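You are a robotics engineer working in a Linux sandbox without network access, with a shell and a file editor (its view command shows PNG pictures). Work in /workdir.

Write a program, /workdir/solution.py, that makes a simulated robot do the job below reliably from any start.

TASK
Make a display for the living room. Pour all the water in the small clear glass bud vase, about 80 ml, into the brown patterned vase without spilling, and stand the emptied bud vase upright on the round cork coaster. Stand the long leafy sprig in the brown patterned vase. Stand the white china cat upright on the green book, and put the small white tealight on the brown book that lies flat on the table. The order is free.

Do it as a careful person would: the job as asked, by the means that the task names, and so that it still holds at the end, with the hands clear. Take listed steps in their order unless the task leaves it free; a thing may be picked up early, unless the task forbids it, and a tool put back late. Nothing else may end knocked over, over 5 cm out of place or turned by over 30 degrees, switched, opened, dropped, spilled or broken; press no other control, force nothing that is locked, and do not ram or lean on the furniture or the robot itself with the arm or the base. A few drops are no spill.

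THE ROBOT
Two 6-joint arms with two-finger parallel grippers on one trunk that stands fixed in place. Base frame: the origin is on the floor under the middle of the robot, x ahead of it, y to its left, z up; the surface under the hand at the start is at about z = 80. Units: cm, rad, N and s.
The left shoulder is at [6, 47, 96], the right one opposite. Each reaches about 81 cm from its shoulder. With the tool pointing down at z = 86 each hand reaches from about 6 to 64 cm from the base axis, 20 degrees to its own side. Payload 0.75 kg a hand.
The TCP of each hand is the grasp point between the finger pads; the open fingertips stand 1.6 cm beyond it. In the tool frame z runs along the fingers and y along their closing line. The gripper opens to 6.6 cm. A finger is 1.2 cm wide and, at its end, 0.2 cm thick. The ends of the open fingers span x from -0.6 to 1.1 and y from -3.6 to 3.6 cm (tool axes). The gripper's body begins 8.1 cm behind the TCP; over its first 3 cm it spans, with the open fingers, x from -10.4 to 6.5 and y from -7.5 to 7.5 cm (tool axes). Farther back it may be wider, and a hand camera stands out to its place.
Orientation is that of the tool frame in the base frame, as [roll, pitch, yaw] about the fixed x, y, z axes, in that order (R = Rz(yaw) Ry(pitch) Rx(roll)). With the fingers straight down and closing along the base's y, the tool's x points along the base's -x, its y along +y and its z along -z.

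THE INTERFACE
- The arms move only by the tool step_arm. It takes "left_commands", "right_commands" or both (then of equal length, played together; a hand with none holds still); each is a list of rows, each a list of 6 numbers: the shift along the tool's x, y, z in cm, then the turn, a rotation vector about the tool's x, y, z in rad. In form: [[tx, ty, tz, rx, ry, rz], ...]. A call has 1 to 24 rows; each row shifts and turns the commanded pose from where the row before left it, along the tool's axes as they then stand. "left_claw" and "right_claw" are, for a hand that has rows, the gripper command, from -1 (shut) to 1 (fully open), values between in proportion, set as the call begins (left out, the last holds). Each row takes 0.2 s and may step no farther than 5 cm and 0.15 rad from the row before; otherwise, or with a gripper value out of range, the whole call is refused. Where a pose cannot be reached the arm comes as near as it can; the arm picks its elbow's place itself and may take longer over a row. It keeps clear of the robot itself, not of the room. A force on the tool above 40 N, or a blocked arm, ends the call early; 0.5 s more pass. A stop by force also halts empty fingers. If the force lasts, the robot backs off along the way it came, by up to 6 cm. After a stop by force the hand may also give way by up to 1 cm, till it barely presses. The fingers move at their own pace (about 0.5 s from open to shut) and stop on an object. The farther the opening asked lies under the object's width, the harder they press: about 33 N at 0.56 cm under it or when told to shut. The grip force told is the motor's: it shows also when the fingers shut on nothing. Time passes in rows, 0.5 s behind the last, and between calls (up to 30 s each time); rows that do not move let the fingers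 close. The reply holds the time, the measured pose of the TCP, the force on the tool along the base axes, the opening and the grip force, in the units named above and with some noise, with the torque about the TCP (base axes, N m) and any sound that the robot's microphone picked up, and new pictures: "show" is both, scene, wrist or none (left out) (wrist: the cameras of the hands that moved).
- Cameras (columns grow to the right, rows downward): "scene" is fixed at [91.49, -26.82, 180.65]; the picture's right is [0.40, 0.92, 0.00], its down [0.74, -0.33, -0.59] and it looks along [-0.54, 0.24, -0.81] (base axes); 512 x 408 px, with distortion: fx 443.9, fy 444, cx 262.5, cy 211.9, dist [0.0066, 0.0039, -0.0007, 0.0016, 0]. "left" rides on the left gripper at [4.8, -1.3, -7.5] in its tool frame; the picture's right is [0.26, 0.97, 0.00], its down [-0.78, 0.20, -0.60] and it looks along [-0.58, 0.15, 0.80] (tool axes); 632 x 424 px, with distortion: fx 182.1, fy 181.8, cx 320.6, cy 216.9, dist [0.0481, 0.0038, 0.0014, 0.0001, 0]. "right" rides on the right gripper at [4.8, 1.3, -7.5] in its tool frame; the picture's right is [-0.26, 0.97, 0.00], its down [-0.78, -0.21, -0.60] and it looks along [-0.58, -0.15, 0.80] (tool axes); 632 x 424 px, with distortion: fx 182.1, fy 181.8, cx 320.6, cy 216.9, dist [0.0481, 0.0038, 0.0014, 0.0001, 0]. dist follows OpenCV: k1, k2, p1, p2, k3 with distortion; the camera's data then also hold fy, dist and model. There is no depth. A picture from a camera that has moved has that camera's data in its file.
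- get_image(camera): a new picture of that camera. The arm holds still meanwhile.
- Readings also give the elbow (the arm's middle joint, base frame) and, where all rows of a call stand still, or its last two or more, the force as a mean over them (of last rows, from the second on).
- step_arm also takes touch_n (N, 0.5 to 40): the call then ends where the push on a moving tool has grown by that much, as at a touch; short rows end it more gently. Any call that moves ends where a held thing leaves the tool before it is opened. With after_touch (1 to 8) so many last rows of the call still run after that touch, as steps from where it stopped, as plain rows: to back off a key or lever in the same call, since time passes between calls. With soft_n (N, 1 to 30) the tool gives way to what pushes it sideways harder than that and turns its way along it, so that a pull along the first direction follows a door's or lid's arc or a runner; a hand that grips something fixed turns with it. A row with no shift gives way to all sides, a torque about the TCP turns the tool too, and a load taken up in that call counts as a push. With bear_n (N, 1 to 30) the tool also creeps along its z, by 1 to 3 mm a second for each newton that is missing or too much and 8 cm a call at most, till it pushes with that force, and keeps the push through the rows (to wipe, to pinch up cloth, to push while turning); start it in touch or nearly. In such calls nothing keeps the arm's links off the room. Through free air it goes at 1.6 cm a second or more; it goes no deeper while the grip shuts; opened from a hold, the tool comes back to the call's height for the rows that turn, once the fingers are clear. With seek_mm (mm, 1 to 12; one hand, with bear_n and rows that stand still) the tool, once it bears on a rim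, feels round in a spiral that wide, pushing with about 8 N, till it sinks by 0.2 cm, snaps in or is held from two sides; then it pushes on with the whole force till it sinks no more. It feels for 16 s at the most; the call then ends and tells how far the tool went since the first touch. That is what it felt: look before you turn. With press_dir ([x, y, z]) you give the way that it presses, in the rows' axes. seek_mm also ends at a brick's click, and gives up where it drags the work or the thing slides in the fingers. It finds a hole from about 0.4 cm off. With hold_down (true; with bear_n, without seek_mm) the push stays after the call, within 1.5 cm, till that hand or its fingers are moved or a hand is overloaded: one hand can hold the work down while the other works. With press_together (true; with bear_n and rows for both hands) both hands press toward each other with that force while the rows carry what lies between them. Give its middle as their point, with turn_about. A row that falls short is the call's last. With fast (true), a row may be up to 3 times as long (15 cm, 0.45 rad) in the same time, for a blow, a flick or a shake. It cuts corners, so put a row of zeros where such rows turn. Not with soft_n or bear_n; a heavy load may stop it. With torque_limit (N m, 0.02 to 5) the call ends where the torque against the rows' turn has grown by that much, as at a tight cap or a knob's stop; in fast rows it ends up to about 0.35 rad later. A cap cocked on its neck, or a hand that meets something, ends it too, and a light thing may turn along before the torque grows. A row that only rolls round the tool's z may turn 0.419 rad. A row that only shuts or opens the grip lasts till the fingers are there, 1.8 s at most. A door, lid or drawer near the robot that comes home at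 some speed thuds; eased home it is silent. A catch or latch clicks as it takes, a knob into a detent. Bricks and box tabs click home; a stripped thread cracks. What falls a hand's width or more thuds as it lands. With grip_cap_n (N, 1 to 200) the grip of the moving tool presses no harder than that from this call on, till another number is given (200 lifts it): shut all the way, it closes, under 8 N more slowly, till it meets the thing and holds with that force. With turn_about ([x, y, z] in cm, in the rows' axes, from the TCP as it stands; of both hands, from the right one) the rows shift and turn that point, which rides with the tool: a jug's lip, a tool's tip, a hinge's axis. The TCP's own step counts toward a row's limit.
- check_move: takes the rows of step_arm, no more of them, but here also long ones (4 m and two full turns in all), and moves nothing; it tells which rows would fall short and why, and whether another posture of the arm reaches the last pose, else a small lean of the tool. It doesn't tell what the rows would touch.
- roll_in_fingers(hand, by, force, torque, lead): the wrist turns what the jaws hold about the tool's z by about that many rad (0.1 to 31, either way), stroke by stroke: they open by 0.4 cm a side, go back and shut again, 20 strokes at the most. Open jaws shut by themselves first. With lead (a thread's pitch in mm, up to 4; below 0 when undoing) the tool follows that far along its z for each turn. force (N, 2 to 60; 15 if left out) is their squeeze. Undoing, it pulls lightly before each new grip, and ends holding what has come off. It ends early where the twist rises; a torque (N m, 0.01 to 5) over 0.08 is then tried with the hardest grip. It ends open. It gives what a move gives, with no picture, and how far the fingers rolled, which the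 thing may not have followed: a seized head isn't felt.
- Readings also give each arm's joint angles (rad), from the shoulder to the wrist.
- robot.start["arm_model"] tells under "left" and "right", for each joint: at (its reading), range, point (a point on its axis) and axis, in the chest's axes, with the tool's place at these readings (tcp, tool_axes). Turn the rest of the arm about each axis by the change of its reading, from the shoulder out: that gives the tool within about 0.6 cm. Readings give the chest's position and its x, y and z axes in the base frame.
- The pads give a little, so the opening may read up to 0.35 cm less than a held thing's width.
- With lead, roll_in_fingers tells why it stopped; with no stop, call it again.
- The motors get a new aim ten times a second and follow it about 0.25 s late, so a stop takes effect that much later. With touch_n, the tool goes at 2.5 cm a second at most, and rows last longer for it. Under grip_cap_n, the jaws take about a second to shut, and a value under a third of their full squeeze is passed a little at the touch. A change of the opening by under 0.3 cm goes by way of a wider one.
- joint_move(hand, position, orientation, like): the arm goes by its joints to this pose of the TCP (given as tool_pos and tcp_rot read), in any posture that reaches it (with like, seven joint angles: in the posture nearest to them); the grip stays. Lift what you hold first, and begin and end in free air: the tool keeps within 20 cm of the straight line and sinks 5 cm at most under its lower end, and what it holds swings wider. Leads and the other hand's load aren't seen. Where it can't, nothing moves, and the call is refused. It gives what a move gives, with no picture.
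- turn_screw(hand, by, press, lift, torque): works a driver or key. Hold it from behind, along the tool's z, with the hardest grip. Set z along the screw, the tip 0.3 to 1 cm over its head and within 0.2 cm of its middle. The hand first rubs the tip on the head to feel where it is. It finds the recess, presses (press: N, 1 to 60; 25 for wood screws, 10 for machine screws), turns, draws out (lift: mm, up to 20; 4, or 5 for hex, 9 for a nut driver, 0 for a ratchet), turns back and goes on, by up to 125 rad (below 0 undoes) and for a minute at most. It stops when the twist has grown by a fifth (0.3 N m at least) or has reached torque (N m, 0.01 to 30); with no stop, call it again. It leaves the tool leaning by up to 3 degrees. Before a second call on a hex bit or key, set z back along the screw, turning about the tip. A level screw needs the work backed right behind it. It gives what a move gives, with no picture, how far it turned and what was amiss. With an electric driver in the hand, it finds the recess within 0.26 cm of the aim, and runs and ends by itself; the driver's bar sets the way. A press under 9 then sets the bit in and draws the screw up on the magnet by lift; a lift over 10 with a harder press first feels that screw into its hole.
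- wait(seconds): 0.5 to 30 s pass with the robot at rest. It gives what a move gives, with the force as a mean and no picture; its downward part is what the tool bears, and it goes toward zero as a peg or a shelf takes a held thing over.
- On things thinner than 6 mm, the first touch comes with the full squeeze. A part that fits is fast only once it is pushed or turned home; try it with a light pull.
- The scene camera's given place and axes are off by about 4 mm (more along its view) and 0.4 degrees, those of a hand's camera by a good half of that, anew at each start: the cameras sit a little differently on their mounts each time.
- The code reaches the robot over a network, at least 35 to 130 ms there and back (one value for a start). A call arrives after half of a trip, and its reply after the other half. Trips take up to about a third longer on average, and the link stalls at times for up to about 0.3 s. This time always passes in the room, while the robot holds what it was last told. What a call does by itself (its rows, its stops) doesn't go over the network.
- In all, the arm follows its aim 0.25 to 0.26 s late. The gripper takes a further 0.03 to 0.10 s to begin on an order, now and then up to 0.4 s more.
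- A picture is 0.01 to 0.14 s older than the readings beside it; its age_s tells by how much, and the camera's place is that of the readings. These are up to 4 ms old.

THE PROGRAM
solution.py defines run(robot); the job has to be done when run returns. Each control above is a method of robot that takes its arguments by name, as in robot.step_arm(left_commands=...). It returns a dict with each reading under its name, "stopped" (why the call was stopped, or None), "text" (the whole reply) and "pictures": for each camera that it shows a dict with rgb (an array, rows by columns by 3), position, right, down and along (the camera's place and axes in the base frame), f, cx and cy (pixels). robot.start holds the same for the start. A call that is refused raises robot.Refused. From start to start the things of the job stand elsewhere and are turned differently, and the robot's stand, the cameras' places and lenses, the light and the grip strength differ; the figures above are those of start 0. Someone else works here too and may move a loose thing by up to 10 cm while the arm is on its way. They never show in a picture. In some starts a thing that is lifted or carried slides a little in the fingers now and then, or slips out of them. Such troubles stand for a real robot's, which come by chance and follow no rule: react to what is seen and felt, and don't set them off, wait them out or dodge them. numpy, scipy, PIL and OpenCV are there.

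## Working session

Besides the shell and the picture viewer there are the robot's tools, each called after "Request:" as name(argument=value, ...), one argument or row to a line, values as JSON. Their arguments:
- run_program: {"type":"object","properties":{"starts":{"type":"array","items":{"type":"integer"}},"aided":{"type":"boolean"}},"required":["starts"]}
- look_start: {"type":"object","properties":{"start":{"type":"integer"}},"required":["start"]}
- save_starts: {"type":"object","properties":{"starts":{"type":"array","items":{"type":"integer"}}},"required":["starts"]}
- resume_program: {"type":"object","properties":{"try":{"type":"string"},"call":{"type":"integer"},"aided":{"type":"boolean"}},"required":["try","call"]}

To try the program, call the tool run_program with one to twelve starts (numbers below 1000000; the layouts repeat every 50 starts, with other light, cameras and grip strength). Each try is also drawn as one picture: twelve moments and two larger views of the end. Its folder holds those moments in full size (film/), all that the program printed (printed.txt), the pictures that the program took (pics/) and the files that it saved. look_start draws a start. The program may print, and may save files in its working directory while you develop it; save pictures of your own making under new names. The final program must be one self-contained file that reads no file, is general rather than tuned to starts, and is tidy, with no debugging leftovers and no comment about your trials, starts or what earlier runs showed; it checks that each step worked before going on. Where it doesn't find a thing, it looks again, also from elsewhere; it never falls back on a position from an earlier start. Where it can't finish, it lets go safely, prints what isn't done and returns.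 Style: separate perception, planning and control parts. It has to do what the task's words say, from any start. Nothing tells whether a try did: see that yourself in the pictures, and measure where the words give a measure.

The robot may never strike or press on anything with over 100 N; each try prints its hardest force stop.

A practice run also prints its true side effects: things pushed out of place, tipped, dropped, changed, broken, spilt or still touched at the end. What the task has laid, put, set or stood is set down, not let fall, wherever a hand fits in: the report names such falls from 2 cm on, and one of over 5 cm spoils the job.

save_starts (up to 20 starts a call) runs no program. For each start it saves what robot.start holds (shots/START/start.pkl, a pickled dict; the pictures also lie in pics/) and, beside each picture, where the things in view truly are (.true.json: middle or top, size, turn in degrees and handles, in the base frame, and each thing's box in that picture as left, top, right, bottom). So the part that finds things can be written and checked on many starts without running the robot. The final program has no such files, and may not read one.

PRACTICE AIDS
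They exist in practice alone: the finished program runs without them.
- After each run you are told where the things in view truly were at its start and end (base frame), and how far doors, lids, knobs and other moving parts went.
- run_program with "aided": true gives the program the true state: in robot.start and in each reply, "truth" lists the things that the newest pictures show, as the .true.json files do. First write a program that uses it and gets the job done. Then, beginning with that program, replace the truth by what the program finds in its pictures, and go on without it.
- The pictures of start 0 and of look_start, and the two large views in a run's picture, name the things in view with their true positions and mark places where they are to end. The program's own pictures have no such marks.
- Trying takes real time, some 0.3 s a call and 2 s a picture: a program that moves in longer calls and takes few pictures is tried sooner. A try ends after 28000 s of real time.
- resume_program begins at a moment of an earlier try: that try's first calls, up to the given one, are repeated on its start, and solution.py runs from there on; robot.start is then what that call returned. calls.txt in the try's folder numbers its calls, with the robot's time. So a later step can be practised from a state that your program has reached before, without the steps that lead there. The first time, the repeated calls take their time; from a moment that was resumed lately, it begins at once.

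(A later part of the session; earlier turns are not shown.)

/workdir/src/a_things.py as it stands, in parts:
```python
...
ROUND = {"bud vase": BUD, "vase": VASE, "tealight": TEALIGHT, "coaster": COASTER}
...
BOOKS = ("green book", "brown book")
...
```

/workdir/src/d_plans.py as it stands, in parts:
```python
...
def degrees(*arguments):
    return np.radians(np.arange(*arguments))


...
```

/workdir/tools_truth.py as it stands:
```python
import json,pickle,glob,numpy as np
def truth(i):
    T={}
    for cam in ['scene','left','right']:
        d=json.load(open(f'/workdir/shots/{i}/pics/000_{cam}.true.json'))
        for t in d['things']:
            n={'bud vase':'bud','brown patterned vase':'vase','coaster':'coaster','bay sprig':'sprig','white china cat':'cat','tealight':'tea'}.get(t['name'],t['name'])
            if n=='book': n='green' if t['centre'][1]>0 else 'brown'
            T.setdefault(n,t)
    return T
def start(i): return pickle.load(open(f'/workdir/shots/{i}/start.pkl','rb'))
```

```bash
cd /workdir && cat src/e_control.py dev/base_dev.py dev/exp4.py dev/mk.sh dev/lib.py dev/fake.py
```

```text
# =====================================================================================
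# Control: the arms
# =====================================================================================

class Interrupted(Trouble):
    """The robot ended a move early: it met something, or lost what it held."""


class Arm:
    """Moves one arm along paths of joint readings, making up for its sag and friction."""

    LEVERS = np.array([50, 50, 40, 15, 20, 5])

    def __init__(self, rig, side):
        self.rig, self.side = rig, side
        self.nominal = NOMINAL[side]
        self.aim = self.wanted = None
        self.direction, self.trim = np.zeros(6), np.zeros(6)
        self.payload = 0.0

    @property
    def chain(self):
        return self.rig.calibration.chains[self.side]

    @property
    def joints(self):
        return from_reading(self.side, self.rig.readings[self.side + "_joint angles"])

    @property
    def pose(self):
        return Pose(*self.chain.forward(self.joints))

    @property
    def opening(self):
        return self.rig.readings[self.side + "_opening"]

    def lag(self, q):
        """How far each joint sags under the arm's weight, and how far friction lets it trail."""
        elbow, wrist, _, _, tool = self.nominal.frames(q)
        ahead = heading(q[0])
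        masses = ((0.45 * elbow + 0.55 * wrist, 0.32), (0.15 * elbow + 0.85 * wrist, 0.41),
                  (wrist + tool @ [-1.3, 0, 9.6], 0.82), (wrist + HAND * tool[:, 2], self.payload))
        on_elbow = sum(0.0981 * mass * (centre - elbow) @ ahead for centre, mass in masses)
        on_shoulder = on_elbow + 0.0981 * (1.95 + self.payload) * (elbow - self.nominal.shoulder) @ ahead
        sag = [0, 0.19 * on_shoulder, 0.1 * on_elbow, 0, 0, 0]
        friction = [0.15, 0.5 + 0.09 * abs(on_shoulder), 0.45, 0.18, 0.25, 0.17]
        return np.radians(sag), np.radians(friction)

    def aim_for(self, q):
        """The joint command that should bring the arm from its last wanted angles to `q`."""
        self.direction = np.clip(self.direction + (q - self.wanted) / 0.001, -1, 1)
        self.wanted = q
        sag, friction = self.lag(q)
        return q - sag + self.direction * friction + self.trim

    def anchor(self):
        """Make the robot's commanded pose a known one again, about where the arm stands."""
        self.wanted, self.direction, self.trim = self.joints, np.zeros(6), np.zeros(6)
        aim = self.aim_for(self.wanted)
        position, axes = self.nominal.forward(aim)
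        self.rig.call("joint_move", hand=self.side, position=position.tolist(), like=to_reading(self.side, aim),
                      orientation=Rotation.from_matrix(axes).as_euler("xyz").tolist())
        self.aim = aim

    def send(self, aims, **options):
        rows = []
        for aim in aims:
            (start, start_axes), (end, end_axes) = self.nominal.forward(self.aim), self.nominal.forward(aim)
            pieces = 1 + int(max(norm(end - start) / 4.8, norm(to_rotvec(start_axes.T @ end_axes)) / 0.145))
            for q in np.linspace(self.aim, aim, pieces + 1)[1:]:
                end, end_axes = self.nominal.forward(q)
                rows.append(np.r_[start_axes.T @ (end - start), to_rotvec(start_axes.T @ end_axes)].tolist())
                start, start_axes = end, end_axes
            self.aim = aim
        for first in range(0, len(rows), 24):
            reply = self.rig.call("step_arm", **{self.side + "_commands": rows[first:first + 24]}, **options)
            if reply["stopped"]:
                self.aim = None
                raise Interrupted(f"the {self.side} arm was stopped: {reply['stopped']}")

    def follow(self, path, speed=16.0):
        """Go along a joint path, starting and stopping each call gently; `speed` is in cm a second."""
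        if self.aim is None:
            self.anchor()
        path = np.concatenate([[self.wanted], path[1:]])
        gone = np.r_[0, np.cumsum(travel(self.nominal, path[:-1], path[1:]) + 1e-9)]
        rows = gone[-1] / (0.2 * speed)
        calls = 1 + int(rows / 21)
        count = int(rows / calls) + 3
        pace = np.minimum(np.minimum(np.arange(count), np.arange(count)[::-1]) + 0.6, 3)
        for call in range(calls):
            marks = (call + np.cumsum(pace) / pace.sum()) / calls * gone[-1]
            steps = np.stack([np.interp(marks, gone, column) for column in path.T], 1)
            self.send([self.aim_for(q) for q in steps])

    def slide(self, goal, speed=6.0):
        """Move the TCP along a straight line to a pose."""
        if self.aim is None:
            self.anchor()
        path = tool_line(self.chain, self.wanted, goal)
        if path is None:
            raise Trouble(f"the {self.side} arm cannot follow a straight line")
        self.follow(path, speed)

    def settle(self, tolerance=0.15, tries=2):
        """Work off what is left of the error at the end of a path."""
        for _ in range(tries):
            error = self.wanted - self.joints
            off = np.abs(error * self.LEVERS) > tolerance
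            if not off.any():
                break
            self.direction = np.where(off, np.sign(error), self.direction)
            self.trim = np.clip(self.trim + 0.6 * off * error, -0.015, 0.015)
            self.send([self.aim_for(self.wanted)])

    def grip(self, opening, rows=4, **options):
        if self.aim is None:
            self.anchor()
        claw = float(np.clip(2 * opening / FULL_OPENING - 1, -1, 1))
        self.send([self.aim] * rows, **{self.side + "_claw": claw}, **options)


class Rig:
    """The link to the robot: its latest readings, its arms and its calibrated cameras."""

    def __init__(self, robot):
        self.robot = robot
        self.readings = dict(robot.start)
        self.calibration = Calibration()
        self.arms = {side: Arm(self, side) for side in SIDES}

    def call(self, name, **arguments):
        try:
            reply = getattr(self.robot, name)(**arguments)
        except self.robot.Refused as refusal:
            raise Trouble(f"the robot refused {name}: {refusal}") from refusal
        self.readings.update(reply)
        return reply

    def look(self, source):
        picture = self.call("get_image", camera=source)["pictures"][source]
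        return self.calibration.correct(View(source, picture, self.readings))


import pickle,time
np.set_printoptions(precision=2,suppress=True,linewidth=200)
cv2.setNumThreads(1)
NAMES={'bud vase':'bud vase','brown patterned vase':'vase','coaster':'coaster','bay sprig':'sprig','white china cat':'cat','tealight':'tealight'}
def raw_truth(items):
    T={}
    for t in items:
        n=NAMES.get(t['name'],t['name'])
        if n=='book': n='green book' if t['centre'][1]>0 else 'brown book'
        T[n]=t
    return T
def poses_of(T):
    W={}
    for n,t in T.items():
        c=np.array(t['centre'],float); yaw=np.radians(t['yaw'])
        if n=='sprig':
            R=turn(2,yaw)@turn(0,np.pi/2); W[n]=Pose(at_height(c,80.25)-18*R[:,2]+0.3*R[:,0],R)
        elif n in BOOKS or n in ROUND or n=='cat': W[n]=standing(at_height(c,t['foot_top_z'][0]),yaw)
    return W
def saved_world(i):
    import json
    T={}
    for cam in ('left','right','scene'): T.update(raw_truth(json.load(open(f'/workdir/shots/{i}/pics/000_{cam}.true.json'))['things']))
    return poses_of(T)
def obstacles_of(W,skip=()):
    O={'table':block((20,130),(-100,100),(0,80)),'stand':block((-20,20),(-60,60),(0,83.5)),'far':block((78,130),(-100,100),(0,108))}
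    for s in SIDES: O[s]=Column(at_height(NOMINAL[s].shoulder,80),[(0,9),(12,8),(20,6)])
    for n,p in W.items():
        if n not in skip: O[n]=obstacle(n,p)
    return O
def pack(v): return dict(v.__dict__)
def unpack(d):
    v=View.__new__(View); v.__dict__.update(d); return v

SURVEY=[(50,19,108,85,-100,30),(29,12,112,20,140,-60),(25,38,107,55,-20,-10),(48,48,112,40,120,60),(43,-4,109,25,120,40),(32,0,118,30,140,60),(27,-1,113,45,30,-70),(26,44,114,30,-110,60)]
SURVEY=[SURVEY[k] for k in (0,7,2,3,5,4,1,6)]
def park_q(side): return np.array([INWARD[side]*1.25,-0.45,1.85,0,1.74,0])
class Dev:
    def __init__(s,robot):
        s.rig=Rig(robot); s.T=raw_truth(robot.start['truth']); s.W=poses_of(s.T); s.log=[]; s.held={}
        call=s.rig.call
        def logged(name,**k):
            r=call(name,**k)
            if r.get('stopped'): print('   STOP',r['text'][:600])
            if 'truth' in r: s.T.update(raw_truth(r['truth']))
            return r
        s.rig.call=logged
    def shot(s,cam,tag):
        v=s.rig.look(cam); s.log.append((tag,pack(v),dict(s.T))); return v
    def space(s,side,skip=(),opening=None,touch=()):
        a=s.rig.arms[side]; load=()
        if side in s.held: n,h=s.held[side]; load=h.place(surface(n)); skip=skip+(n,)
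        return Space(a.chain,obstacles_of(s.W,skip),a.opening if opening is None else opening,load,touch)
    def go(s,side,q,speed=22,upright=None,touch=()):
        a=s.rig.arms[side]; path=plan_transit(s.space(side,touch=touch),a.joints,q,upright)
        if path is None: raise Trouble('no path')
        a.follow(path,speed)
    def survey(s):
        views=[]
        for side in SIDES: s.go(side,park_q(side))
        views.append(s.shot('scene','survey'))
        for side in SIDES:
            ch=NOMINAL[side]
            for x,y,z,pit,roll,yaw in SURVEY:
                p=np.array([x,-INWARD[side]*y,z],float)
                q=ch.inverse(p,tool_axes(ch.outward(p)+INWARD[side]*np.radians(yaw),np.radians(pit),INWARD[side]*np.radians(roll)))
                s.go(side,q); views.append(s.shot(side,'survey')); print('  track',np.degrees(s.rig.arms[side].joints-q))
            s.go(side,park_q(side))
        ok=s.rig.calibration.fit(views); print('calib',ok,s.rig.calibration.values)
    def report(s,side,name,tag,pic=True):
        a=s.rig.arms[side]
        if pic: s.shot('scene',tag)
        t=s.T[name]; p=a.pose
        print(f"  {tag}: t {s.rig.readings['t']} open {a.opening} grip {s.rig.readings[side+'_grip_force']} err {p.position-a.chain.forward(a.wanted)[0]} F {s.rig.readings[side+'_contact_force']} | {name} {t['centre']} tilt {t['tilt']} yaw {t['yaw']} z {t['foot_top_z']} in tool {p.inverse().place(t['centre'])[0]}")
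    def update(s):
        old=s.W; s.W=poses_of(s.T)
        for n in s.W:
            if n in old and norm(old[n].position-s.W[n].position)>0.5: print('  MOVED',n,old[n].position,s.W[n].position)
    def pick(s,side,name,maker,opening,back,lift,check=None,press=0.0):
        a=s.rig.arms[side]; a.grip(opening)
        for attempt in range(4):
            at=s.W[name]; tools,cost=maker(a.chain,at)[:2]; sp=s.space(side,opening=opening,touch=('table',name))
            pre=tools.backed(back) if name=='bud vase' else tools.shifted(back*UP)
            cost=cost+sp.rate(tools)[1]; qs,c2=s.space(side,opening=opening).rate(pre,1.0); cost=cost+0.3*c2
            for k in np.argsort(cost):
                if not np.isfinite(cost[k]): raise Trouble('no grasp')
                if check is None or check(tools[k].inverse()*at): break
            print(name,'grasp',k,cost[k],tools[k].position,'z',tools[k].axes[:,2],'y',tools[k].axes[:,1],'q',qs[k])
            s.go(side,qs[k]); s.shot(side,name+' pre'); s.shot('scene',name+' pre'); s.update()
            if norm(s.W[name].position-at.position)<0.3: break
        tool=tools[k]
        a.slide(tool.shifted(1.2*UP) if name!='bud vase' else tool.backed(1.5)); a.settle(); a.slide(tool.shifted(-press*UP),3); s.shot(side,name+' at'); s.report(side,name,'at grasp')
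        a.grip(0,rows=6); s.shot(side,name+' shut'); s.report(side,name,'shut')
        s.held[side]=(name,a.pose.inverse()*at); a.payload={'bud vase':0.2,'cat':0.15}.get(name,0)
        a.slide(tool.shifted(lift*UP),4); s.shot(side,name+' lifted'); s.report(side,name,'lifted')
    def places(s,side,name,held,target,height,lift):
        a=s.rig.arms[side]; sp=Space(a.chain,obstacles_of(s.W,(name,)),4.0,held.place(surface(name)),('table',target))
        tools=standing(s.W[target].position+height*UP,degrees(0,360,10))*held.inverse()
        q,cost=sp.rate(tools); qs,c2=sp.rate(tools.shifted(lift*UP)); return tools,qs,cost+0.3*c2
    def place(s,side,target,height,lift,opening):
        a=s.rig.arms[side]; name,held=s.held[side]
        for attempt in range(3):
            tools,qs,cost=s.places(side,name,held,target,height,lift); cost=cost+0.02*travel(a.chain,a.joints,np.nan_to_num(qs)); k=np.argmin(cost); at=s.W[target]
            s.go(side,qs[k],10,held.axes[:,2],touch=('table',)); s.shot(side,name+' above'); s.report(side,name,'above'); s.update()
            if norm(s.W[target].position-at.position)<0.5: break
        a.slide(tools[k].shifted(0.8*UP),4); a.settle(); a.slide(tools[k].shifted(-0.2*UP),2); s.report(side,name,'down'); a.payload=0
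        a.grip(a.opening+0.6); a.grip(opening); del s.held[side]; s.report(side,name,'open'); s.update()
        a.slide(tools[k].backed(6).shifted(UP) if name=='bud vase' else tools[k].shifted(6*UP)); s.shot(side,name+' left'); s.report(side,name,'left')
    def pours(s,held):
        a=s.rig.arms['right']; sp=Space(a.chain,obstacles_of(s.W,('bud vase',)),1.6,held.place(surface('bud vase'))); best=(np.inf,)
        for way in (1,-1):
            for yaw in degrees(-60,61,10):
                tools,tilt=pour_path(s.W['vase'],held,a.chain.outward(s.W['vase'].position)+yaw,way)
                q0=a.chain.inverse(*tools[0])
                path=tool_path(a.chain,q0,tools[1:])
                if path is None: continue
                sp.touchable=(); c1=sp.clearance(path[::3]).min(); sp.touchable=('vase',); c2=sp.clearance(path[::3]).min()
                cost=max(0,2.5-c2)**2+0.1*np.abs(np.diff(path,axis=0)).sum()+3*np.abs(np.diff(path,axis=0)).max()
                if c1>0.3 and c2>1 and cost<best[0]: best=(cost,path,tilt,way,yaw,c1,c2)
        return best
    def pour(s):
        a=s.rig.arms['right']; held=s.held['right'][1]
        for attempt in range(3):
            at=s.W['vase']; best=s.pours(held); print('pour',best[0],best[3:]); path,tilt=best[1:3]
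            s.go('right',path[0],10,held.axes[:,2],touch=('table',)); s.shot('right','pour0'); s.report('right','bud vase','pour0'); s.update()
            if norm(s.W['vase'].position-at.position)<0.3: break
        l=s.rig.arms['left']; m=at.position+20*UP; p=m+16*heading(l.chain.outward(m)+np.pi)+4*UP
        ql=l.chain.inverse(p,tool_axes(l.chain.outward(m),np.radians(40)))
        s.go('left',ql); last=0
        for d in (60,74,84,92,100,110,120,130,142):
            k=d//2; a.follow(path[last:k+1],10 if d<70 else 2.5); last=k
            if d==74: a.settle()
            s.shot('left',f'pour {d}'); s.report('right','bud vase',f'pour {d}',False); print('     lip',(a.pose*held).place([0,0,15])[0]-at.position,s.rig.readings['text'][-200:].replace('\n',' ') if d in(100,142) else '')
        s.rig.call('wait',seconds=4); s.shot('left','pour end'); s.shot('right','pour end'); a.payload=0.12
        a.follow(path[::-1],8); s.shot('left','poured'); s.report('right','bud vase','back'); s.go('left',park_q('left'))
    def insert(s,side):
        a=s.rig.arms[side]; name,held=s.held[side]; vase=s.W['vase']
        sp=s.space(side,touch=('vase','table')); top=standing(vase.position+21*UP,degrees(0,360,10))*held.inverse()
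        depth=min(19.8,norm(held.place([0,0,0])[0]-[.37,0,1.6])+1.9)
        q,cost=sp.rate(top); cost=cost+sp.rate(top.shifted(-depth*UP))[1]; k=np.argmin(cost); print('insert',cost[k],q[k],depth)
        s.go(side,q[k],12); a.settle(); s.shot(side,'sprig above'); s.report(side,name,'above'); print('   expected',(a.pose*held).place([0,0,18])[0])
        t=s.T['sprig']; off=np.array(t['centre'])-(a.pose*held).place([0,0,18])[0]
        if t['tilt']>4: print('  tilted in hand'); return
        a.slide(top[k].shifted(-5*UP),4); s.report(side,name,'in'); a.slide(top[k].shifted(-depth*UP),5); s.shot(side,'sprig down'); s.report(side,name,'down')
        a.grip(1.2); s.report(side,name,'loose'); a.grip(4); del s.held[side]; s.W.pop('sprig'); a.slide(a.pose.backed(7)); s.report(side,name,'left')
def run(robot):
    d=Dev(robot); A=d.rig.arms
    try:
        d.survey(); d.update()
        d.pick('left','cat',cat_grasps,6.6,5,4.5,lambda h:np.isfinite(d.places('left','cat',h,'green book',2.4,2)[2].min()))
        d.place('left','green book',2.4,2,6.6); d.go('left',park_q('left'))
        d.pick('right','tealight',tealight_grasps,6.0,5,4.5); d.place('right','brown book',2.4,2,5.5)
        d.pick('right','bud vase',bud_grasps,5.0,7,3.5,lambda h:np.isfinite(d.places('right','bud vase',h,'coaster',0.6,2)[2].min()) and np.isfinite(d.pours(h)[0]))
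        d.pour(); d.place('right','coaster',0.6,2.5,5.0)
        d.pick('right','sprig',lambda ch,p:stem_grasps(p,[17.3],degrees(0,56,5)),2.0,4,6,press=0.25)
        d.insert('right'); d.go('right',park_q('right'))
    except Trouble as e: print('TROUBLE',e); d.shot('scene','trouble'); print(d.T)
    finally: pickle.dump((d.log,d.rig.calibration.values),open('log.pkl','wb'))
#!/bin/bash
cd /workdir; cat $(LC_ALL=C ls src/*.py) "$@" > solution.py; python3 -m py_compile solution.py
import sys,glob,os
sys.path.insert(0,'/workdir/dev'); sys.path.insert(0,'/workdir')
for _f in sorted(glob.glob('/workdir/src/*.py'))+['/workdir/dev/base_dev.py']:
    exec(compile(open(_f).read(),_f,'exec'))
from mos import mosaic
from tools_truth import start as saved_start
# kinematic stand-in for the robot, to catch programming errors before a try
import sys; sys.path.insert(0,'/workdir/dev'); sys.path.insert(0,'/workdir')
import solution as S, numpy as np, json, os
from tools_truth import start
class Fake:
    class Refused(Exception): pass
    def __init__(s,i):
        s.start=start(i); s.start['truth']=[t for c in ('left','right','scene') for t in json.load(open(f'/workdir/shots/{i}/pics/000_{c}.true.json'))['things']]
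        s.r=dict(s.start); s.r.pop('truth'); s.q={k:S.from_reading(k,s.r[k+'_joint angles']) for k in S.SIDES}; s.n=0; s.p=0
    def out(s):
        s.n+=1
        for k in S.SIDES: s.r[k+'_joint angles']=S.to_reading(k,s.q[k]+S.Arm(None,k).lag(s.q[k])[0])
        s.r['stopped']=None; return dict(s.r)
    def joint_move(s,hand,position,orientation,like): s.q[hand]=S.from_reading(hand,like); return s.out()
    def wait(s,seconds): return s.out()
    def get_image(s,camera): s.p+=1; return {'pictures':s.start['pictures']}
    def step_arm(s,**k):
        for side in S.SIDES:
            for row in k.get(side+'_commands',[]):
                p,A=S.NOMINAL[side].forward(s.q[side]); q=S.NOMINAL[side].inverse(p+A@row[:3],A@S.from_rotvec(row[3:]),s.q[side])
                if not np.isfinite(q).all(): print('!!! unreachable row',s.q[side]); continue
                s.q[side]=q; s.r['t']+=0.2
            if side+'_claw' in k: s.r[side+'_opening']=max(1.0,3.3*(k[side+'_claw']+1))
        return s.out()
if __name__=='__main__':
    os.chdir('/tmp'); S.Calibration.fit=lambda s,v:True
    for i in sys.argv[1:]:
        f=Fake(int(i)); S.run(f); print('calls',f.n,'pics',f.p)
```

```bash
cd /workdir && python3 - <<'E'
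import re
s=open('dev/base_dev.py').read()
s=s.replace("""    for n,t in T.items():
        c=np.array""","""    for n,t in T.items():
        if not (n=='sprig' or n in BOOKS or n in ROUND or n=='cat'): continue
        c=np.array""")
s=s.replace("yaw=np.radians(t['yaw'])","yaw=np.radians(t.get('yaw',0))")
open('dev/base_dev.py','w').write(s)
s=open('dev/exp4.py').read()
s=s.replace("; print('  track',np.degrees(s.rig.arms[side].joints-q))","")
open('dev/exp4.py','w').write(s)
E
python3 - <<'E'
import pickle
log,val=pickle.load(open('/workdir/runs/006_start9/log.pkl','rb'))
for k,t in log[-1][2].items(): print(k,t)
E
dev/mk.sh dev/base_dev.py dev/exp4.py; python3 dev/fake.py 9 2>&1 | tail -40
```

```text
bud vase {'name': 'bud vase', 'centre': [49.6, -30.3, 87.5], 'size': [6.9, 6.9, 15.0], 'yaw': 173.0, 'tilt': 0, 'foot_top_z': [80.0, 95.0]}
vase {'name': 'brown patterned vase', 'centre': [47.6, -3.7, 89.5], 'size': [9.9, 9.6, 19.0], 'yaw': 8.0, 'tilt': 0, 'foot_top_z': [80.0, 99.0]}
coaster {'name': 'coaster', 'centre': [35.8, -18.9, 80.3], 'size': [10.0, 10.0, 0.6], 'yaw': -119.0, 'tilt': 0, 'foot_top_z': [80.0, 80.6]}
sprig {'name': 'bay sprig', 'centre': [60.1, -6.0, 80.5], 'size': [7.1, 1.2, 36.0], 'yaw': 0.0, 'tilt': 90, 'foot_top_z': [79.6, 81.3]}
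cat {'name': 'white china cat', 'centre': [33.5, 14.6, 85.1], 'size': [8.2, 5.1, 10.3], 'yaw': -125.0, 'tilt': 0, 'foot_top_z': [80.0, 90.3]}
green book {'name': 'book', 'centre': [33.5, 30.2, 81.2], 'size': [2.4, 15.0, 21.0], 'yaw': -180.0, 'tilt': 90, 'foot_top_z': [80.0, 82.4]}
tealight {'name': 'tealight', 'centre': [29.1, -8.0, 80.8], 'size': [3.8, 3.8, 1.7], 'yaw': 168.0, 'tilt': 0, 'foot_top_z': [80.0, 81.7]}
brown book {'name': 'book', 'centre': [33.5, -41.8, 81.2], 'size': [2.4, 15.0, 21.0], 'yaw': -180.0, 'tilt': 90, 'foot_top_z': [80.0, 82.4]}
water mister trigger {'name': 'water mister trigger', 'centre': [76.9, -32.0, 98.0], 'handles': [[76.2, -32.0, 97.5]], 'moves': 'turns', 'axis': [0.0, -1.0, 0.0], 'pivot': [77.3, -32.0, 100.3], 'now': -0.0, 'shut_open': [0.0, 20.0]}
sponge {'name': 'sponge', 'centre': [60.0, -36.0, 81.6], 'corners': [[63.0, -40.5, 80.3], [63.0, -31.5, 80.3], [57.0, -31.5, 80.3], [57.0, -40.5, 82.9]], 'top_z': 83.2}
pencil {'name': 'pencil', 'centre': [70.0, -10.0, 80.4], 'size': [17.2, 0.8, 0.8], 'yaw': -78.0, 'tilt': 0, 'foot_top_z': [80.0, 80.8]}
water mister {'name': 'water mister', 'centre': [80.0, -32.0, 91.2], 'size': [9.9, 5.2, 22.5], 'yaw': 0.0, 'tilt': 0, 'foot_top_z': [80.0, 102.5]}
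tape measure {'name': 'tape measure', 'centre': [79.0, -12.0, 83.3], 'size': [7.2, 3.2, 6.7], 'yaw': -60.0, 'tilt': 1, 'foot_top_z': [80.0, 86.7]}
third table drawer {'name': 'third table drawer', 'centre': [48.5, -17.0, 68.6], 'handles': [[27.7, -17.0, 70.6]], 'moves': 'slides', 'axis': [-1.0, 0.0, 0.0], 'now': 0.0, 'shut_open': [0.0, 34.0]}
steel nail {'name': 'steel nail', 'centre': [76.4, 3.8, 80.6], 'size': [0.7, 0.7, 4.5], 'yaw': 172.0, 'tilt': 87, 'foot_top_z': [80.2, 81.1]}
microfibre cloth {'name': 'microfibre cloth', 'centre': [69.0, -59.1, 80.3], 'corners': [[84.6, -75.4, 80.4], [84.8, -43.0, 80.3], [52.5, -42.2, 80.3], [52.4, -74.5, 80.5]], 'top_z': 80.5, 'own_corners': [[52.5, -42.2, 80.3], [52.4, -74.5, 80.5], [84.6, -75.4, 80.4], [84.8, -43.0, 80.3]], 'lies_open': 1.0}
nail dish {'name': 'nail dish', 'centre': [74.0, 7.0, 80.8], 'size': [13.0, 8.5, 1.6], 'yaw': -90.0, 'tilt': 0, 'foot_top_z': [80.0, 81.6]}
gilt-framed field picture {'name': 'gilt-framed field picture', 'centre': [66.9, 29.0, 80.9], 'size': [17.0, 22.7, 1.8], 'yaw': -90.0, 'tilt': 0, 'foot_top_z': [80.0, 81.8]}
green dinner candle {'name': 'green dinner candle', 'centre': [89.3, 19.0, 90.2], 'size': [2.1, 2.1, 19.2], 'yaw': -90.0, 'tilt': 0, 'foot_top_z': [80.6, 99.8]}
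oak-framed hill picture {'name': 'oak-framed hill picture', 'centre': [67.9, 53.0, 80.9], 'size': [20.0, 26.7, 1.8], 'yaw': -90.0, 'tilt': 0, 'foot_top_z': [80.0, 81.8]}
radio tuning knob {'name': 'radio tuning knob', 'centre': [57.1, 72.1, 85.6], 'handles': [[56.9, 72.1, 85.6]], 'moves': 'turns', 'axis': [1.0, 0.0, 0.0], 'pivot': [57.9, 72.1, 85.6], 'now': 0.0, 'shut_open': [0.0, 270.0]}
radio volume knob {'name': 'radio volume knob', 'centre': [57.1, 76.8, 85.6], 'handles': [[56.9, 76.8, 85.6]], 'moves': 'turns', 'axis': [1.0, 0.0, 0.0], 'pivot': [57.9, 76.8, 85.6], 'now': 0.0, 'shut_open': [0.0, 270.0]}
radio {'name': 'radio', 'centre': [62.2, 82.0, 89.6], 'size': [26.0, 8.6, 19.2], 'yaw': -90.0, 'tilt': 0, 'foot_top_z': [80.0, 99.2], 'handles': [[62.2, 82.0, 98.4]]}
  open: t 132.20000000000104 open 5.5 grip 0.2 err [-0.66 -0.24 -0.81] F [-0.5, 0.0, 0.4] | tealight [29.1, -8.0, 80.8] tilt 0 yaw 168.0 z [80.0, 81.7] in tool [-3.34 34.29  0.58]
  left: t 133.80000000000095 open 5.5 grip 0.2 err [ 0.16 -0.05  0.35] F [-0.5, 0.0, 0.4] | tealight [29.1, -8.0, 80.8] tilt 0 yaw 168.0 z [80.0, 81.7] in tool [-2.64 34.29  8.12]
bud vase grasp 56 0.20730091830127592 [ 49.69 -30.27  90.56] z [ 0.9   0.35 -0.26] y [-0.36  0.93  0.  ] q [ 0.37  0.11  2.64 -0.   -0.91  0.  ]
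  at grasp: t 140.20000000000059 open 5.0 grip 0.2 err [ 0.13  0.13 -0.9 ] F [-0.5, 0.0, 0.4] | bud vase [49.6, -30.3, 87.5] tilt 0 yaw 173.0 z [80.0, 95.0] in tool [ 2.14 -0.08  0.34]
  shut: t 141.40000000000052 open 1.0 grip 0.2 err [ 0.13  0.13 -0.9 ] F [-0.5, 0.0, 0.4] | bud vase [49.6, -30.3, 87.5] tilt 0 yaw 173.0 z [80.0, 95.0] in tool [ 2.14 -0.08  0.34]
  lifted: t 142.80000000000044 open 1.0 grip 0.2 err [0.28 0.2  0.98] F [-0.5, 0.0, 0.4] | bud vase [49.6, -30.3, 87.5] tilt 0 yaw 173.0 z [80.0, 95.0] in tool [ 7.42 -0.12  1.38]
pour 1.4211387586124893 (1, np.float64(1.0471975511965976), np.float64(0.7193069458007812), np.float64(1.6064237594604487))
  pour0: t 150.79999999999998 open 1.0 grip 0.2 err [ 0.07  0.23 -0.76] F [-0.5, 0.0, 0.4] | bud vase [49.6, -30.3, 87.5] tilt 0 yaw 173.0 z [80.0, 95.0] in tool [ 13.85  -6.64 -23.69]
  pour 60: t 155.39999999999972 open 1.0 grip 0.2 err [ 0.29  0.02 -0.98] F [-0.5, 0.0, 0.4] | bud vase [49.6, -30.3, 87.5] tilt 0 yaw 173.0 z [80.0, 95.0] in tool [ 10.94 -10.42 -24.22]
     lip [-2.26 -0.72 20.97] 
  pour 74: t 157.3999999999996 open 1.0 grip 0.2 err [ 0.3   0.01 -1.29] F [-0.5, 0.0, 0.4] | bud vase [49.6, -30.3, 87.5] tilt 0 yaw 173.0 z [80.0, 95.0] in tool [  9.26 -10.95 -24.68]
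     lip [-0.91 -0.34 19.84] 
  pour 84: t 158.59999999999954 open 1.0 grip 0.2 err [ 0.31  0.01 -1.3 ] F [-0.5, 0.0, 0.4] | bud vase [49.6, -30.3, 87.5] tilt 0 yaw 173.0 z [80.0, 95.0] in tool [  7.61 -11.85 -25.15]
     lip [-0.63 -0.26 19.64] 
  pour 92: t 159.59999999999948 open 1.0 grip 0.2 err [ 0.32  0.01 -1.31] F [-0.5, 0.0, 0.4] | bud vase [49.6, -30.3, 87.5] tilt 0 yaw 173.0 z [80.0, 95.0] in tool [  6.23 -12.4  -25.54]
     lip [-0.4  -0.19 19.5 ] 
  pour 100: t 160.59999999999943 open 1.0 grip 0.2 err [ 0.33  0.02 -1.33] F [-0.5, 0.0, 0.4] | bud vase [49.6, -30.3, 87.5] tilt 0 yaw 173.0 z [80.0, 95.0] in tool [  4.78 -12.88 -25.96]
     lip [-0.16 -0.13 19.46] oint angles: [1.038, 0.223, 0.0, 0.794, 0.0, 2.135, 1.038] right_elbow: [12.16, -36.15, 124.0] chest position: [0.01, 0.0, 95.99] chest axes: [[1.0, -0.0002, 0.0], [0.0002, 1.0, 0.0], [0.0, 0.0, 1.0]]
  pour 110: t 161.79999999999936 open 1.0 grip 0.2 err [ 0.35  0.02 -1.34] F [-0.5, 0.0, 0.4] | bud vase [49.6, -30.3, 87.5] tilt 0 yaw 173.0 z [80.0, 95.0] in tool [  2.91 -13.2  -26.49]
     lip [ 0.13 -0.05 19.37] 
  pour 120: t 162.9999999999993 open 1.0 grip 0.2 err [ 0.46  0.08 -1.42] F [-0.5, 0.0, 0.4] | bud vase [49.6, -30.3, 87.5] tilt 0 yaw 173.0 z [80.0, 95.0] in tool [  0.97 -13.19 -27.05]
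     lip [ 0.51  0.06 19.21] 
  pour 130: t 164.19999999999922 open 1.0 grip 0.2 err [ 0.51  0.1  -1.46] F [-0.5, 0.0, 0.4] | bud vase [49.6, -30.3, 87.5] tilt 0 yaw 173.0 z [80.0, 95.0] in tool [ -0.93 -12.85 -27.6 ]
     lip [ 0.81  0.15 19.05] 
  pour 142: t 165.59999999999914 open 1.0 grip 0.2 err [ 0.52  0.1  -1.49] F [-0.5, 0.0, 0.4] | bud vase [49.6, -30.3, 87.5] tilt 0 yaw 173.0 z [80.0, 95.0] in tool [ -3.09 -12.03 -28.22]
     lip [ 1.1   0.23 18.84] oint angles: [1.038, 0.223, 0.0, 0.794, 0.0, 2.135, 1.038] right_elbow: [12.16, -36.15, 124.0] chest position: [0.01, 0.0, 95.99] chest axes: [[1.0, -0.0002, 0.0], [0.0002, 1.0, 0.0], [0.0, 0.0, 1.0]]
  back: t 170.99999999999883 open 1.0 grip 0.2 err [-0.1   0.04  0.3 ] F [-0.5, 0.0, 0.4] | bud vase [49.6, -30.3, 87.5] tilt 0 yaw 173.0 z [80.0, 95.0] in tool [ 14.96  -6.89 -23.19]
  above: t 174.79999999999862 open 1.0 grip 0.2 err [ 0.13 -0.11 -1.02] F [-0.5, 0.0, 0.4] | bud vase [49.6, -30.3, 87.5] tilt 0 yaw 173.0 z [80.0, 95.0] in tool [  8.85  -0.9  -16.21]
  down: t 177.19999999999848 open 1.0 grip 0.2 err [-0.31 -0.23 -1.33] F [-0.5, 0.0, 0.4] | bud vase [49.6, -30.3, 87.5] tilt 0 yaw 173.0 z [80.0, 95.0] in tool [  5.94  -1.34 -17.26]
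  open: t 178.7999999999984 open 5.0 grip 0.2 err [-0.31 -0.23 -1.33] F [-0.5, 0.0, 0.4] | bud vase [49.6, -30.3, 87.5] tilt 0 yaw 173.0 z [80.0, 95.0] in tool [  5.94  -1.34 -17.26]
  left: t 180.3999999999983 open 5.0 grip 0.2 err [-0.01 -0.16 -1.12] F [-0.5, 0.0, 0.4] | bud vase [49.6, -30.3, 87.5] tilt 0 yaw 173.0 z [80.0, 95.0] in tool [  7.33  -1.1  -10.73]
sprig grasp 242 2.038941777746733 [60.17 -6.1  81.82] z [ 0.12  0.71 -0.7 ] y [-0.98  0.   -0.17] q [ 0.48  1.04  0.74  0.77  0.96 -1.49]
  at grasp: t 186.99999999999793 open 2.0 grip 0.2 err [-0.7  -0.17 -2.58] F [-0.5, 0.0, 0.4] | sprig [60.1, -6.0, 80.5] tilt 90 yaw 0.0 z [79.6, 81.3] in tool [-1.17 -0.83 -0.83]
  shut: t 188.19999999999786 open 1.0 grip 0.2 err [-0.7  -0.17 -2.58] F [-0.5, 0.0, 0.4] | sprig [60.1, -6.0, 80.5] tilt 90 yaw 0.0 z [79.6, 81.3] in tool [-1.17 -0.83 -0.83]
  lifted: t 190.19999999999774 open 1.0 grip 0.2 err [-0.01  0.19  1.04] F [-0.5, 0.0, 0.4] | sprig [60.1, -6.0, 80.5] tilt 90 yaw 0.0 z [79.6, 81.3] in tool [5.89 1.62 5.71]
insert 0.9016672485510948 [ 0.87  0.58  0.45 -0.28  1.35 -2.81] 19.539968672551655
  above: t 195.19999999999746 open 1.0 grip 0.2 err [ 0.41  0.65 -1.43] F [-0.5, 0.0, 0.4] | sprig [60.1, -6.0, 80.5] tilt 90 yaw 0.0 z [79.6, 81.3] in tool [-20.8    6.67  32.18]
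   expected [ 48.    -3.06 117.58]
  tilted in hand
calls 109 pics 84
```

Request:
run_program(
  starts=[9,3],
  aided=true,
)

```text
start 9: the program ran to its end; ended at 271 s after 174 calls; force stops 1, the hardest at 40 N; side effects: none; picture: runs/007_start9/film.png
truly, at the start (base frame, cm): bud vase middle [49.6, -30.3, 87.5], turned 173.0 degrees; brown patterned vase middle [47.6, -3.7, 89.5], turned 8.0 degrees; coaster middle [35.8, -18.9, 80.3], turned -119.0 degrees; bay sprig middle [60.1, -6.0, 80.5], turned 0.0 degrees; white china cat middle [33.5, 14.6, 85.1], turned -125.0 degrees; book middle [33.5, 30.2, 81.2], turned -180.0 degrees; tealight middle [29.1, -8.0, 80.8], turned 168.0 degrees; book middle [33.5, -41.8, 81.2], turned -180.0 degrees
truly, at the end (base frame, cm): bud vase middle [35.8, -19.0, 88.1], turned 100.0 degrees; brown patterned vase middle [47.6, -3.7, 89.5], turned 8.0 degrees; coaster middle [35.8, -18.9, 80.3], turned -119.0 degrees; bay sprig middle [60.1, -6.0, 80.5], turned 0.0 degrees; white china cat middle [33.4, 30.3, 87.5], turned -80.0 degrees; book middle [33.5, 30.2, 81.2], turned -179.0 degrees; tealight middle [33.5, -41.8, 83.2], turned 121.0 degrees; book middle [33.6, -41.4, 81.2], turned -180.0 degrees; pencil middle [70.0, -10.0, 80.4], turned -78.0 degrees; steel nail middle [74.3, 3.9, 80.6], turned -155.0 degrees; nail dish middle [74.0, 7.0, 80.8], turned -90.0 degrees; steel nail middle [76.4, 3.8, 80.6], turned 172.0 degrees; tape measure middle [79.0, -12.0, 83.3], turned -60.0 degrees; steel nail middle [73.6, 7.9, 80.6], turned 62.0 degrees; steel nail middle [73.4, 9.7, 80.6], turned 68.0 degrees; steel nail middle [74.2, 11.9, 80.6], turned 98.0 degrees
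truly, parts that move: water mister trigger turns from 0 (shut) to 20 (open) degrees: -0 at the start, -0 to -0 on the way, -0 at the end; third table drawer slides from 0 (shut) to 340 (open) mm: 0 at the start, 0 to 0 on the way, 0 at the end; radio tuning knob turns from 0 (shut) to 270 (open) degrees: 0 at the start, 0 to 0 on the way, 0 at the end; radio volume knob turns from 0 (shut) to 270 (open) degrees: 0 at the start, 0 to 0 on the way, 0 at the end; second table drawer slides from 0 (shut) to 340 (open) mm: 0 at the start, 0 to 0 on the way, 0 at the end
aw': -78.0, 'tilt': 0, 'foot_top_z': [80.0, 80.8]}, 'water mister': {'name': 'water mister', 'centre': [80.0, -32.0, 91.2], 'size': [9.9, 5.2, 22.5], 'yaw': 0.0, 'tilt': 0, 'foot_top_z': [80.0, 102.5]}, 'tape measure': {'name': 'tape measure', 'centre': [79.0, -12.0, 83.3], 'size': [7.2, 3.2, 6.7], 'yaw': -60.0, 'tilt': 1, 'foot_top_z': [80.0, 86.7]}, 'third table drawer': {'name': 'third table drawer', 'centre': [48.5, -17.0, 68.6], 'handles': [[27.7, -17.0, 70.6]], 'moves': 'slides', 'axis': [-1.0, 0.0, 0.0], 'now': 0.0, 'shut_open': [0.0, 34.0]}, 'steel nail': {'name': 'steel nail', 'centre': [74.2, 11.9, 80.6], 'size': [0.7, 0.7, 4.5], 'yaw': 98.0, 'tilt': 87, 'foot_top_z': [80.2, 81.1]}, 'microfibre cloth': {'name': 'microfibre cloth', 'centre': [69.0, -59.1, 80.3], 'corners': [[84.6, -75.4, 80.4], [84.8, -43.0, 80.3], [52.5, -42.2, 80.3], [52.4, -74.5, 80.5]], 'top_z': 80.5, 'own_corners': [[52.5, -42.2, 80.3], [52.4, -74.5, 80.5], [84.6, -75.4, 80.4], [84.8, -43.0, 80.3]], 'lies_open': 1.0}, 'nail dish': {'name': 'nail dish', 'centre': [74.0, 7.0, 80.8], 'size': [13.0, 8.5, 1.6], 'yaw': -90.0, 'tilt': 0, 'foot_top_z': [80.0, 81.6]}, 'gilt-framed field picture': {'name': 'gilt-framed field picture', 'centre':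 [66.9, 29.0, 80.9], 'size': [17.0, 22.7, 1.8], 'yaw': -90.0, 'tilt': 0, 'foot_top_z': [80.0, 81.8]}, 'green dinner candle': {'name': 'green dinner candle', 'centre': [89.3, 19.0, 90.2], 'size': [2.1, 2.1, 19.2], 'yaw': -90.0, 'tilt': 0, 'foot_top_z': [80.6, 99.8]}, 'oak-framed hill picture': {'name': 'oak-framed hill picture', 'centre': [67.9, 53.0, 80.9], 'size': [20.0, 26.7, 1.8], 'yaw': -90.0, 'tilt': 0, 'foot_top_z': [80.0, 81.8]}, 'radio tuning knob': {'name': 'radio tuning knob', 'centre': [57.1, 72.1, 85.6], 'handles': [[56.9, 72.1, 85.6]], 'moves': 'turns', 'axis': [1.0, 0.0, 0.0], 'pivot': [57.9, 72.1, 85.6], 'now': 0.0, 'shut_open': [0.0, 270.0]}, 'radio volume knob': {'name': 'radio volume knob', 'centre': [57.1, 76.8, 85.6], 'handles': [[56.9, 76.8, 85.6]], 'moves': 'turns', 'axis': [1.0, 0.0, 0.0], 'pivot': [57.9, 76.8, 85.6], 'now': 0.0, 'shut_open': [0.0, 270.0]}, 'radio': {'name': 'radio', 'centre': [62.2, 82.0, 89.6], 'size': [26.0, 8.6, 19.2], 'yaw': -90.0, 'tilt': 0, 'foot_top_z': [80.0, 99.2], 'handles': [[62.2, 82.0, 98.4]]}, 'second table drawer': {'name': 'second table drawer', 'centre': [48.5, 25.0, 68.6], 'handles': [[27.7, 25.0, 70.6]], 'moves': 'slides', 'axis': [-1.0, 0.0, 0.0], 'now': 0.0, 'shut_open': [0.0, 34.0]}}

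start 3: the program ran to its end; ended at 140 s after 61 calls; force stops 0; side effects: none; picture: runs/007_start3/film.png
truly, at the start (base frame, cm): bud vase middle [50.2, -24.4, 87.5], turned 139.0 degrees; brown patterned vase middle [48.4, -3.2, 89.5], turned 38.0 degrees; coaster middle [32.5, -22.0, 80.3], turned -60.0 degrees; bay sprig middle [60.1, -11.0, 80.5], turned 0.0 degrees; white china cat middle [32.0, 9.9, 85.1], turned -1.0 degrees; book middle [33.5, 25.3, 81.2], turned -180.0 degrees; tealight middle [37.1, 1.1, 80.8], turned -101.0 degrees; book middle [33.5, -46.7, 81.2], turned -180.0 degrees
truly, at the end (base frame, cm): bud vase middle [50.2, -24.4, 87.5], turned 139.0 degrees; brown patterned vase middle [48.4, -3.2, 89.5], turned 38.0 degrees; coaster middle [32.5, -22.0, 80.3], turned -60.0 degrees; bay sprig middle [60.1, -11.0, 80.5], turned 0.0 degrees; white china cat middle [32.6, 8.8, 85.1], turned 11.0 degrees; book middle [33.5, 25.3, 81.2], turned -180.0 degrees; tealight middle [37.1, 1.1, 80.8], turned -101.0 degrees; book middle [33.5, -46.7, 81.2], turned -180.0 degrees; second table drawer middle [48.5, 20.0, 68.6], slid to 0.0 (shut 0.0, open 34.0); gilt-framed field picture middle [66.9, 24.0, 80.9], turned -90.0 degrees; steel nail middle [71.6, -0.8, 80.6], turned 6.0 degrees; third table drawer middle [48.5, -22.0, 68.6], slid to 0.0 (shut 0.0, open 34.0); steel nail middle [73.4, 4.7, 80.6], turned 68.0 degrees; steel nail middle [73.6, 2.9, 80.6], turned 62.0 degrees; nail dish middle [74.0, 2.0, 80.8], turned -90.0 degrees; steel nail middle [74.2, 6.9, 80.6], turned 98.0 degrees
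truly, parts that move: water mister trigger turns from 0 (shut) to 20 (open) degrees: -0 at the start, -0 to -0 on the way, -0 at the end; third table drawer slides from 0 (shut) to 340 (open) mm: 0 at the start, 0 to 0 on the way, 0 at the end; radio tuning knob turns from 0 (shut) to 270 (open) degrees: 0 at the start, 0 to 0 on the way, 0 at the end; radio volume knob turns from 0 (shut) to 270 (open) degrees: 0 at the start, 0 to 0 on the way, 0 at the end; second table drawer slides from 0 (shut) to 340 (open) mm: 0 at the start, 0 to 0 on the way, 0 at the end
, 'tilt': 0, 'foot_top_z': [80.0, 80.8]}, 'sponge': {'name': 'sponge', 'centre': [60.0, -41.0, 81.6], 'corners': [[63.0, -45.5, 80.3], [63.0, -36.5, 80.3], [57.0, -36.5, 80.3], [57.0, -45.5, 82.9]], 'top_z': 83.2}, 'tape measure': {'name': 'tape measure', 'centre': [79.0, -17.0, 83.3], 'size': [7.2, 3.2, 6.7], 'yaw': -60.0, 'tilt': 1, 'foot_top_z': [80.0, 86.7]}, 'steel nail': {'name': 'steel nail', 'centre': [74.3, -1.1, 80.6], 'size': [0.7, 0.7, 4.5], 'yaw': -155.0, 'tilt': 87, 'foot_top_z': [80.2, 81.1]}, 'third table drawer': {'name': 'third table drawer', 'centre': [48.5, -22.0, 68.6], 'handles': [[27.7, -22.0, 70.6]], 'moves': 'slides', 'axis': [-1.0, 0.0, 0.0], 'now': 0.0, 'shut_open': [0.0, 34.0]}, 'water mister': {'name': 'water mister', 'centre': [80.0, -37.0, 91.2], 'size': [9.9, 5.2, 22.5], 'yaw': 0.0, 'tilt': 0, 'foot_top_z': [80.0, 102.5]}, 'nail dish': {'name': 'nail dish', 'centre': [74.0, 2.0, 80.8], 'size': [13.0, 8.5, 1.6], 'yaw': -90.0, 'tilt': 0, 'foot_top_z': [80.0, 81.6]}, 'microfibre cloth': {'name': 'microfibre cloth', 'centre': [69.1, -64.1, 80.3], 'corners': [[84.6, -80.4, 80.4], [84.8, -48.0, 80.3], [52.5, -47.2, 80.3], [52.4, -79.5, 80.5]], 'top_z': 80.5, 'own_corners': [[52.5, -47.2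, 80.3], [52.4, -79.5, 80.5], [84.6, -80.4, 80.4], [84.8, -48.0, 80.3]], 'lies_open': 1.0}, 'gilt-framed field picture': {'name': 'gilt-framed field picture', 'centre': [66.9, 24.0, 80.9], 'size': [17.0, 22.7, 1.8], 'yaw': -90.0, 'tilt': 0, 'foot_top_z': [80.0, 81.8]}, 'radio tuning knob': {'name': 'radio tuning knob', 'centre': [57.1, 67.1, 85.6], 'handles': [[56.9, 67.1, 85.6]], 'moves': 'turns', 'axis': [1.0, 0.0, 0.0], 'pivot': [57.9, 67.1, 85.6], 'now': 0.0, 'shut_open': [0.0, 270.0]}, 'oak-framed hill picture': {'name': 'oak-framed hill picture', 'centre': [67.9, 48.0, 80.9], 'size': [20.0, 26.7, 1.8], 'yaw': -90.0, 'tilt': 0, 'foot_top_z': [80.0, 81.8]}, 'radio volume knob': {'name': 'radio volume knob', 'centre': [57.1, 71.8, 85.6], 'handles': [[56.9, 71.8, 85.6]], 'moves': 'turns', 'axis': [1.0, 0.0, 0.0], 'pivot': [57.9, 71.8, 85.6], 'now': 0.0, 'shut_open': [0.0, 270.0]}, 'radio': {'name': 'radio', 'centre': [62.2, 77.0, 89.6], 'size': [26.0, 8.6, 19.2], 'yaw': -90.0, 'tilt': 0, 'foot_top_z': [80.0, 99.2], 'handles': [[62.2, 77.0, 98.4]]}, 'second table drawer': {'name': 'second table drawer', 'centre': [48.5, 20.0, 68.6], 'handles': [[27.7, 20.0, 70.6]], 'moves': 'slides', 'axis': [-1.0, 0.0, 0.0], 'now': 0.0, 'shut_open': [0.0, 34.0]}}
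```

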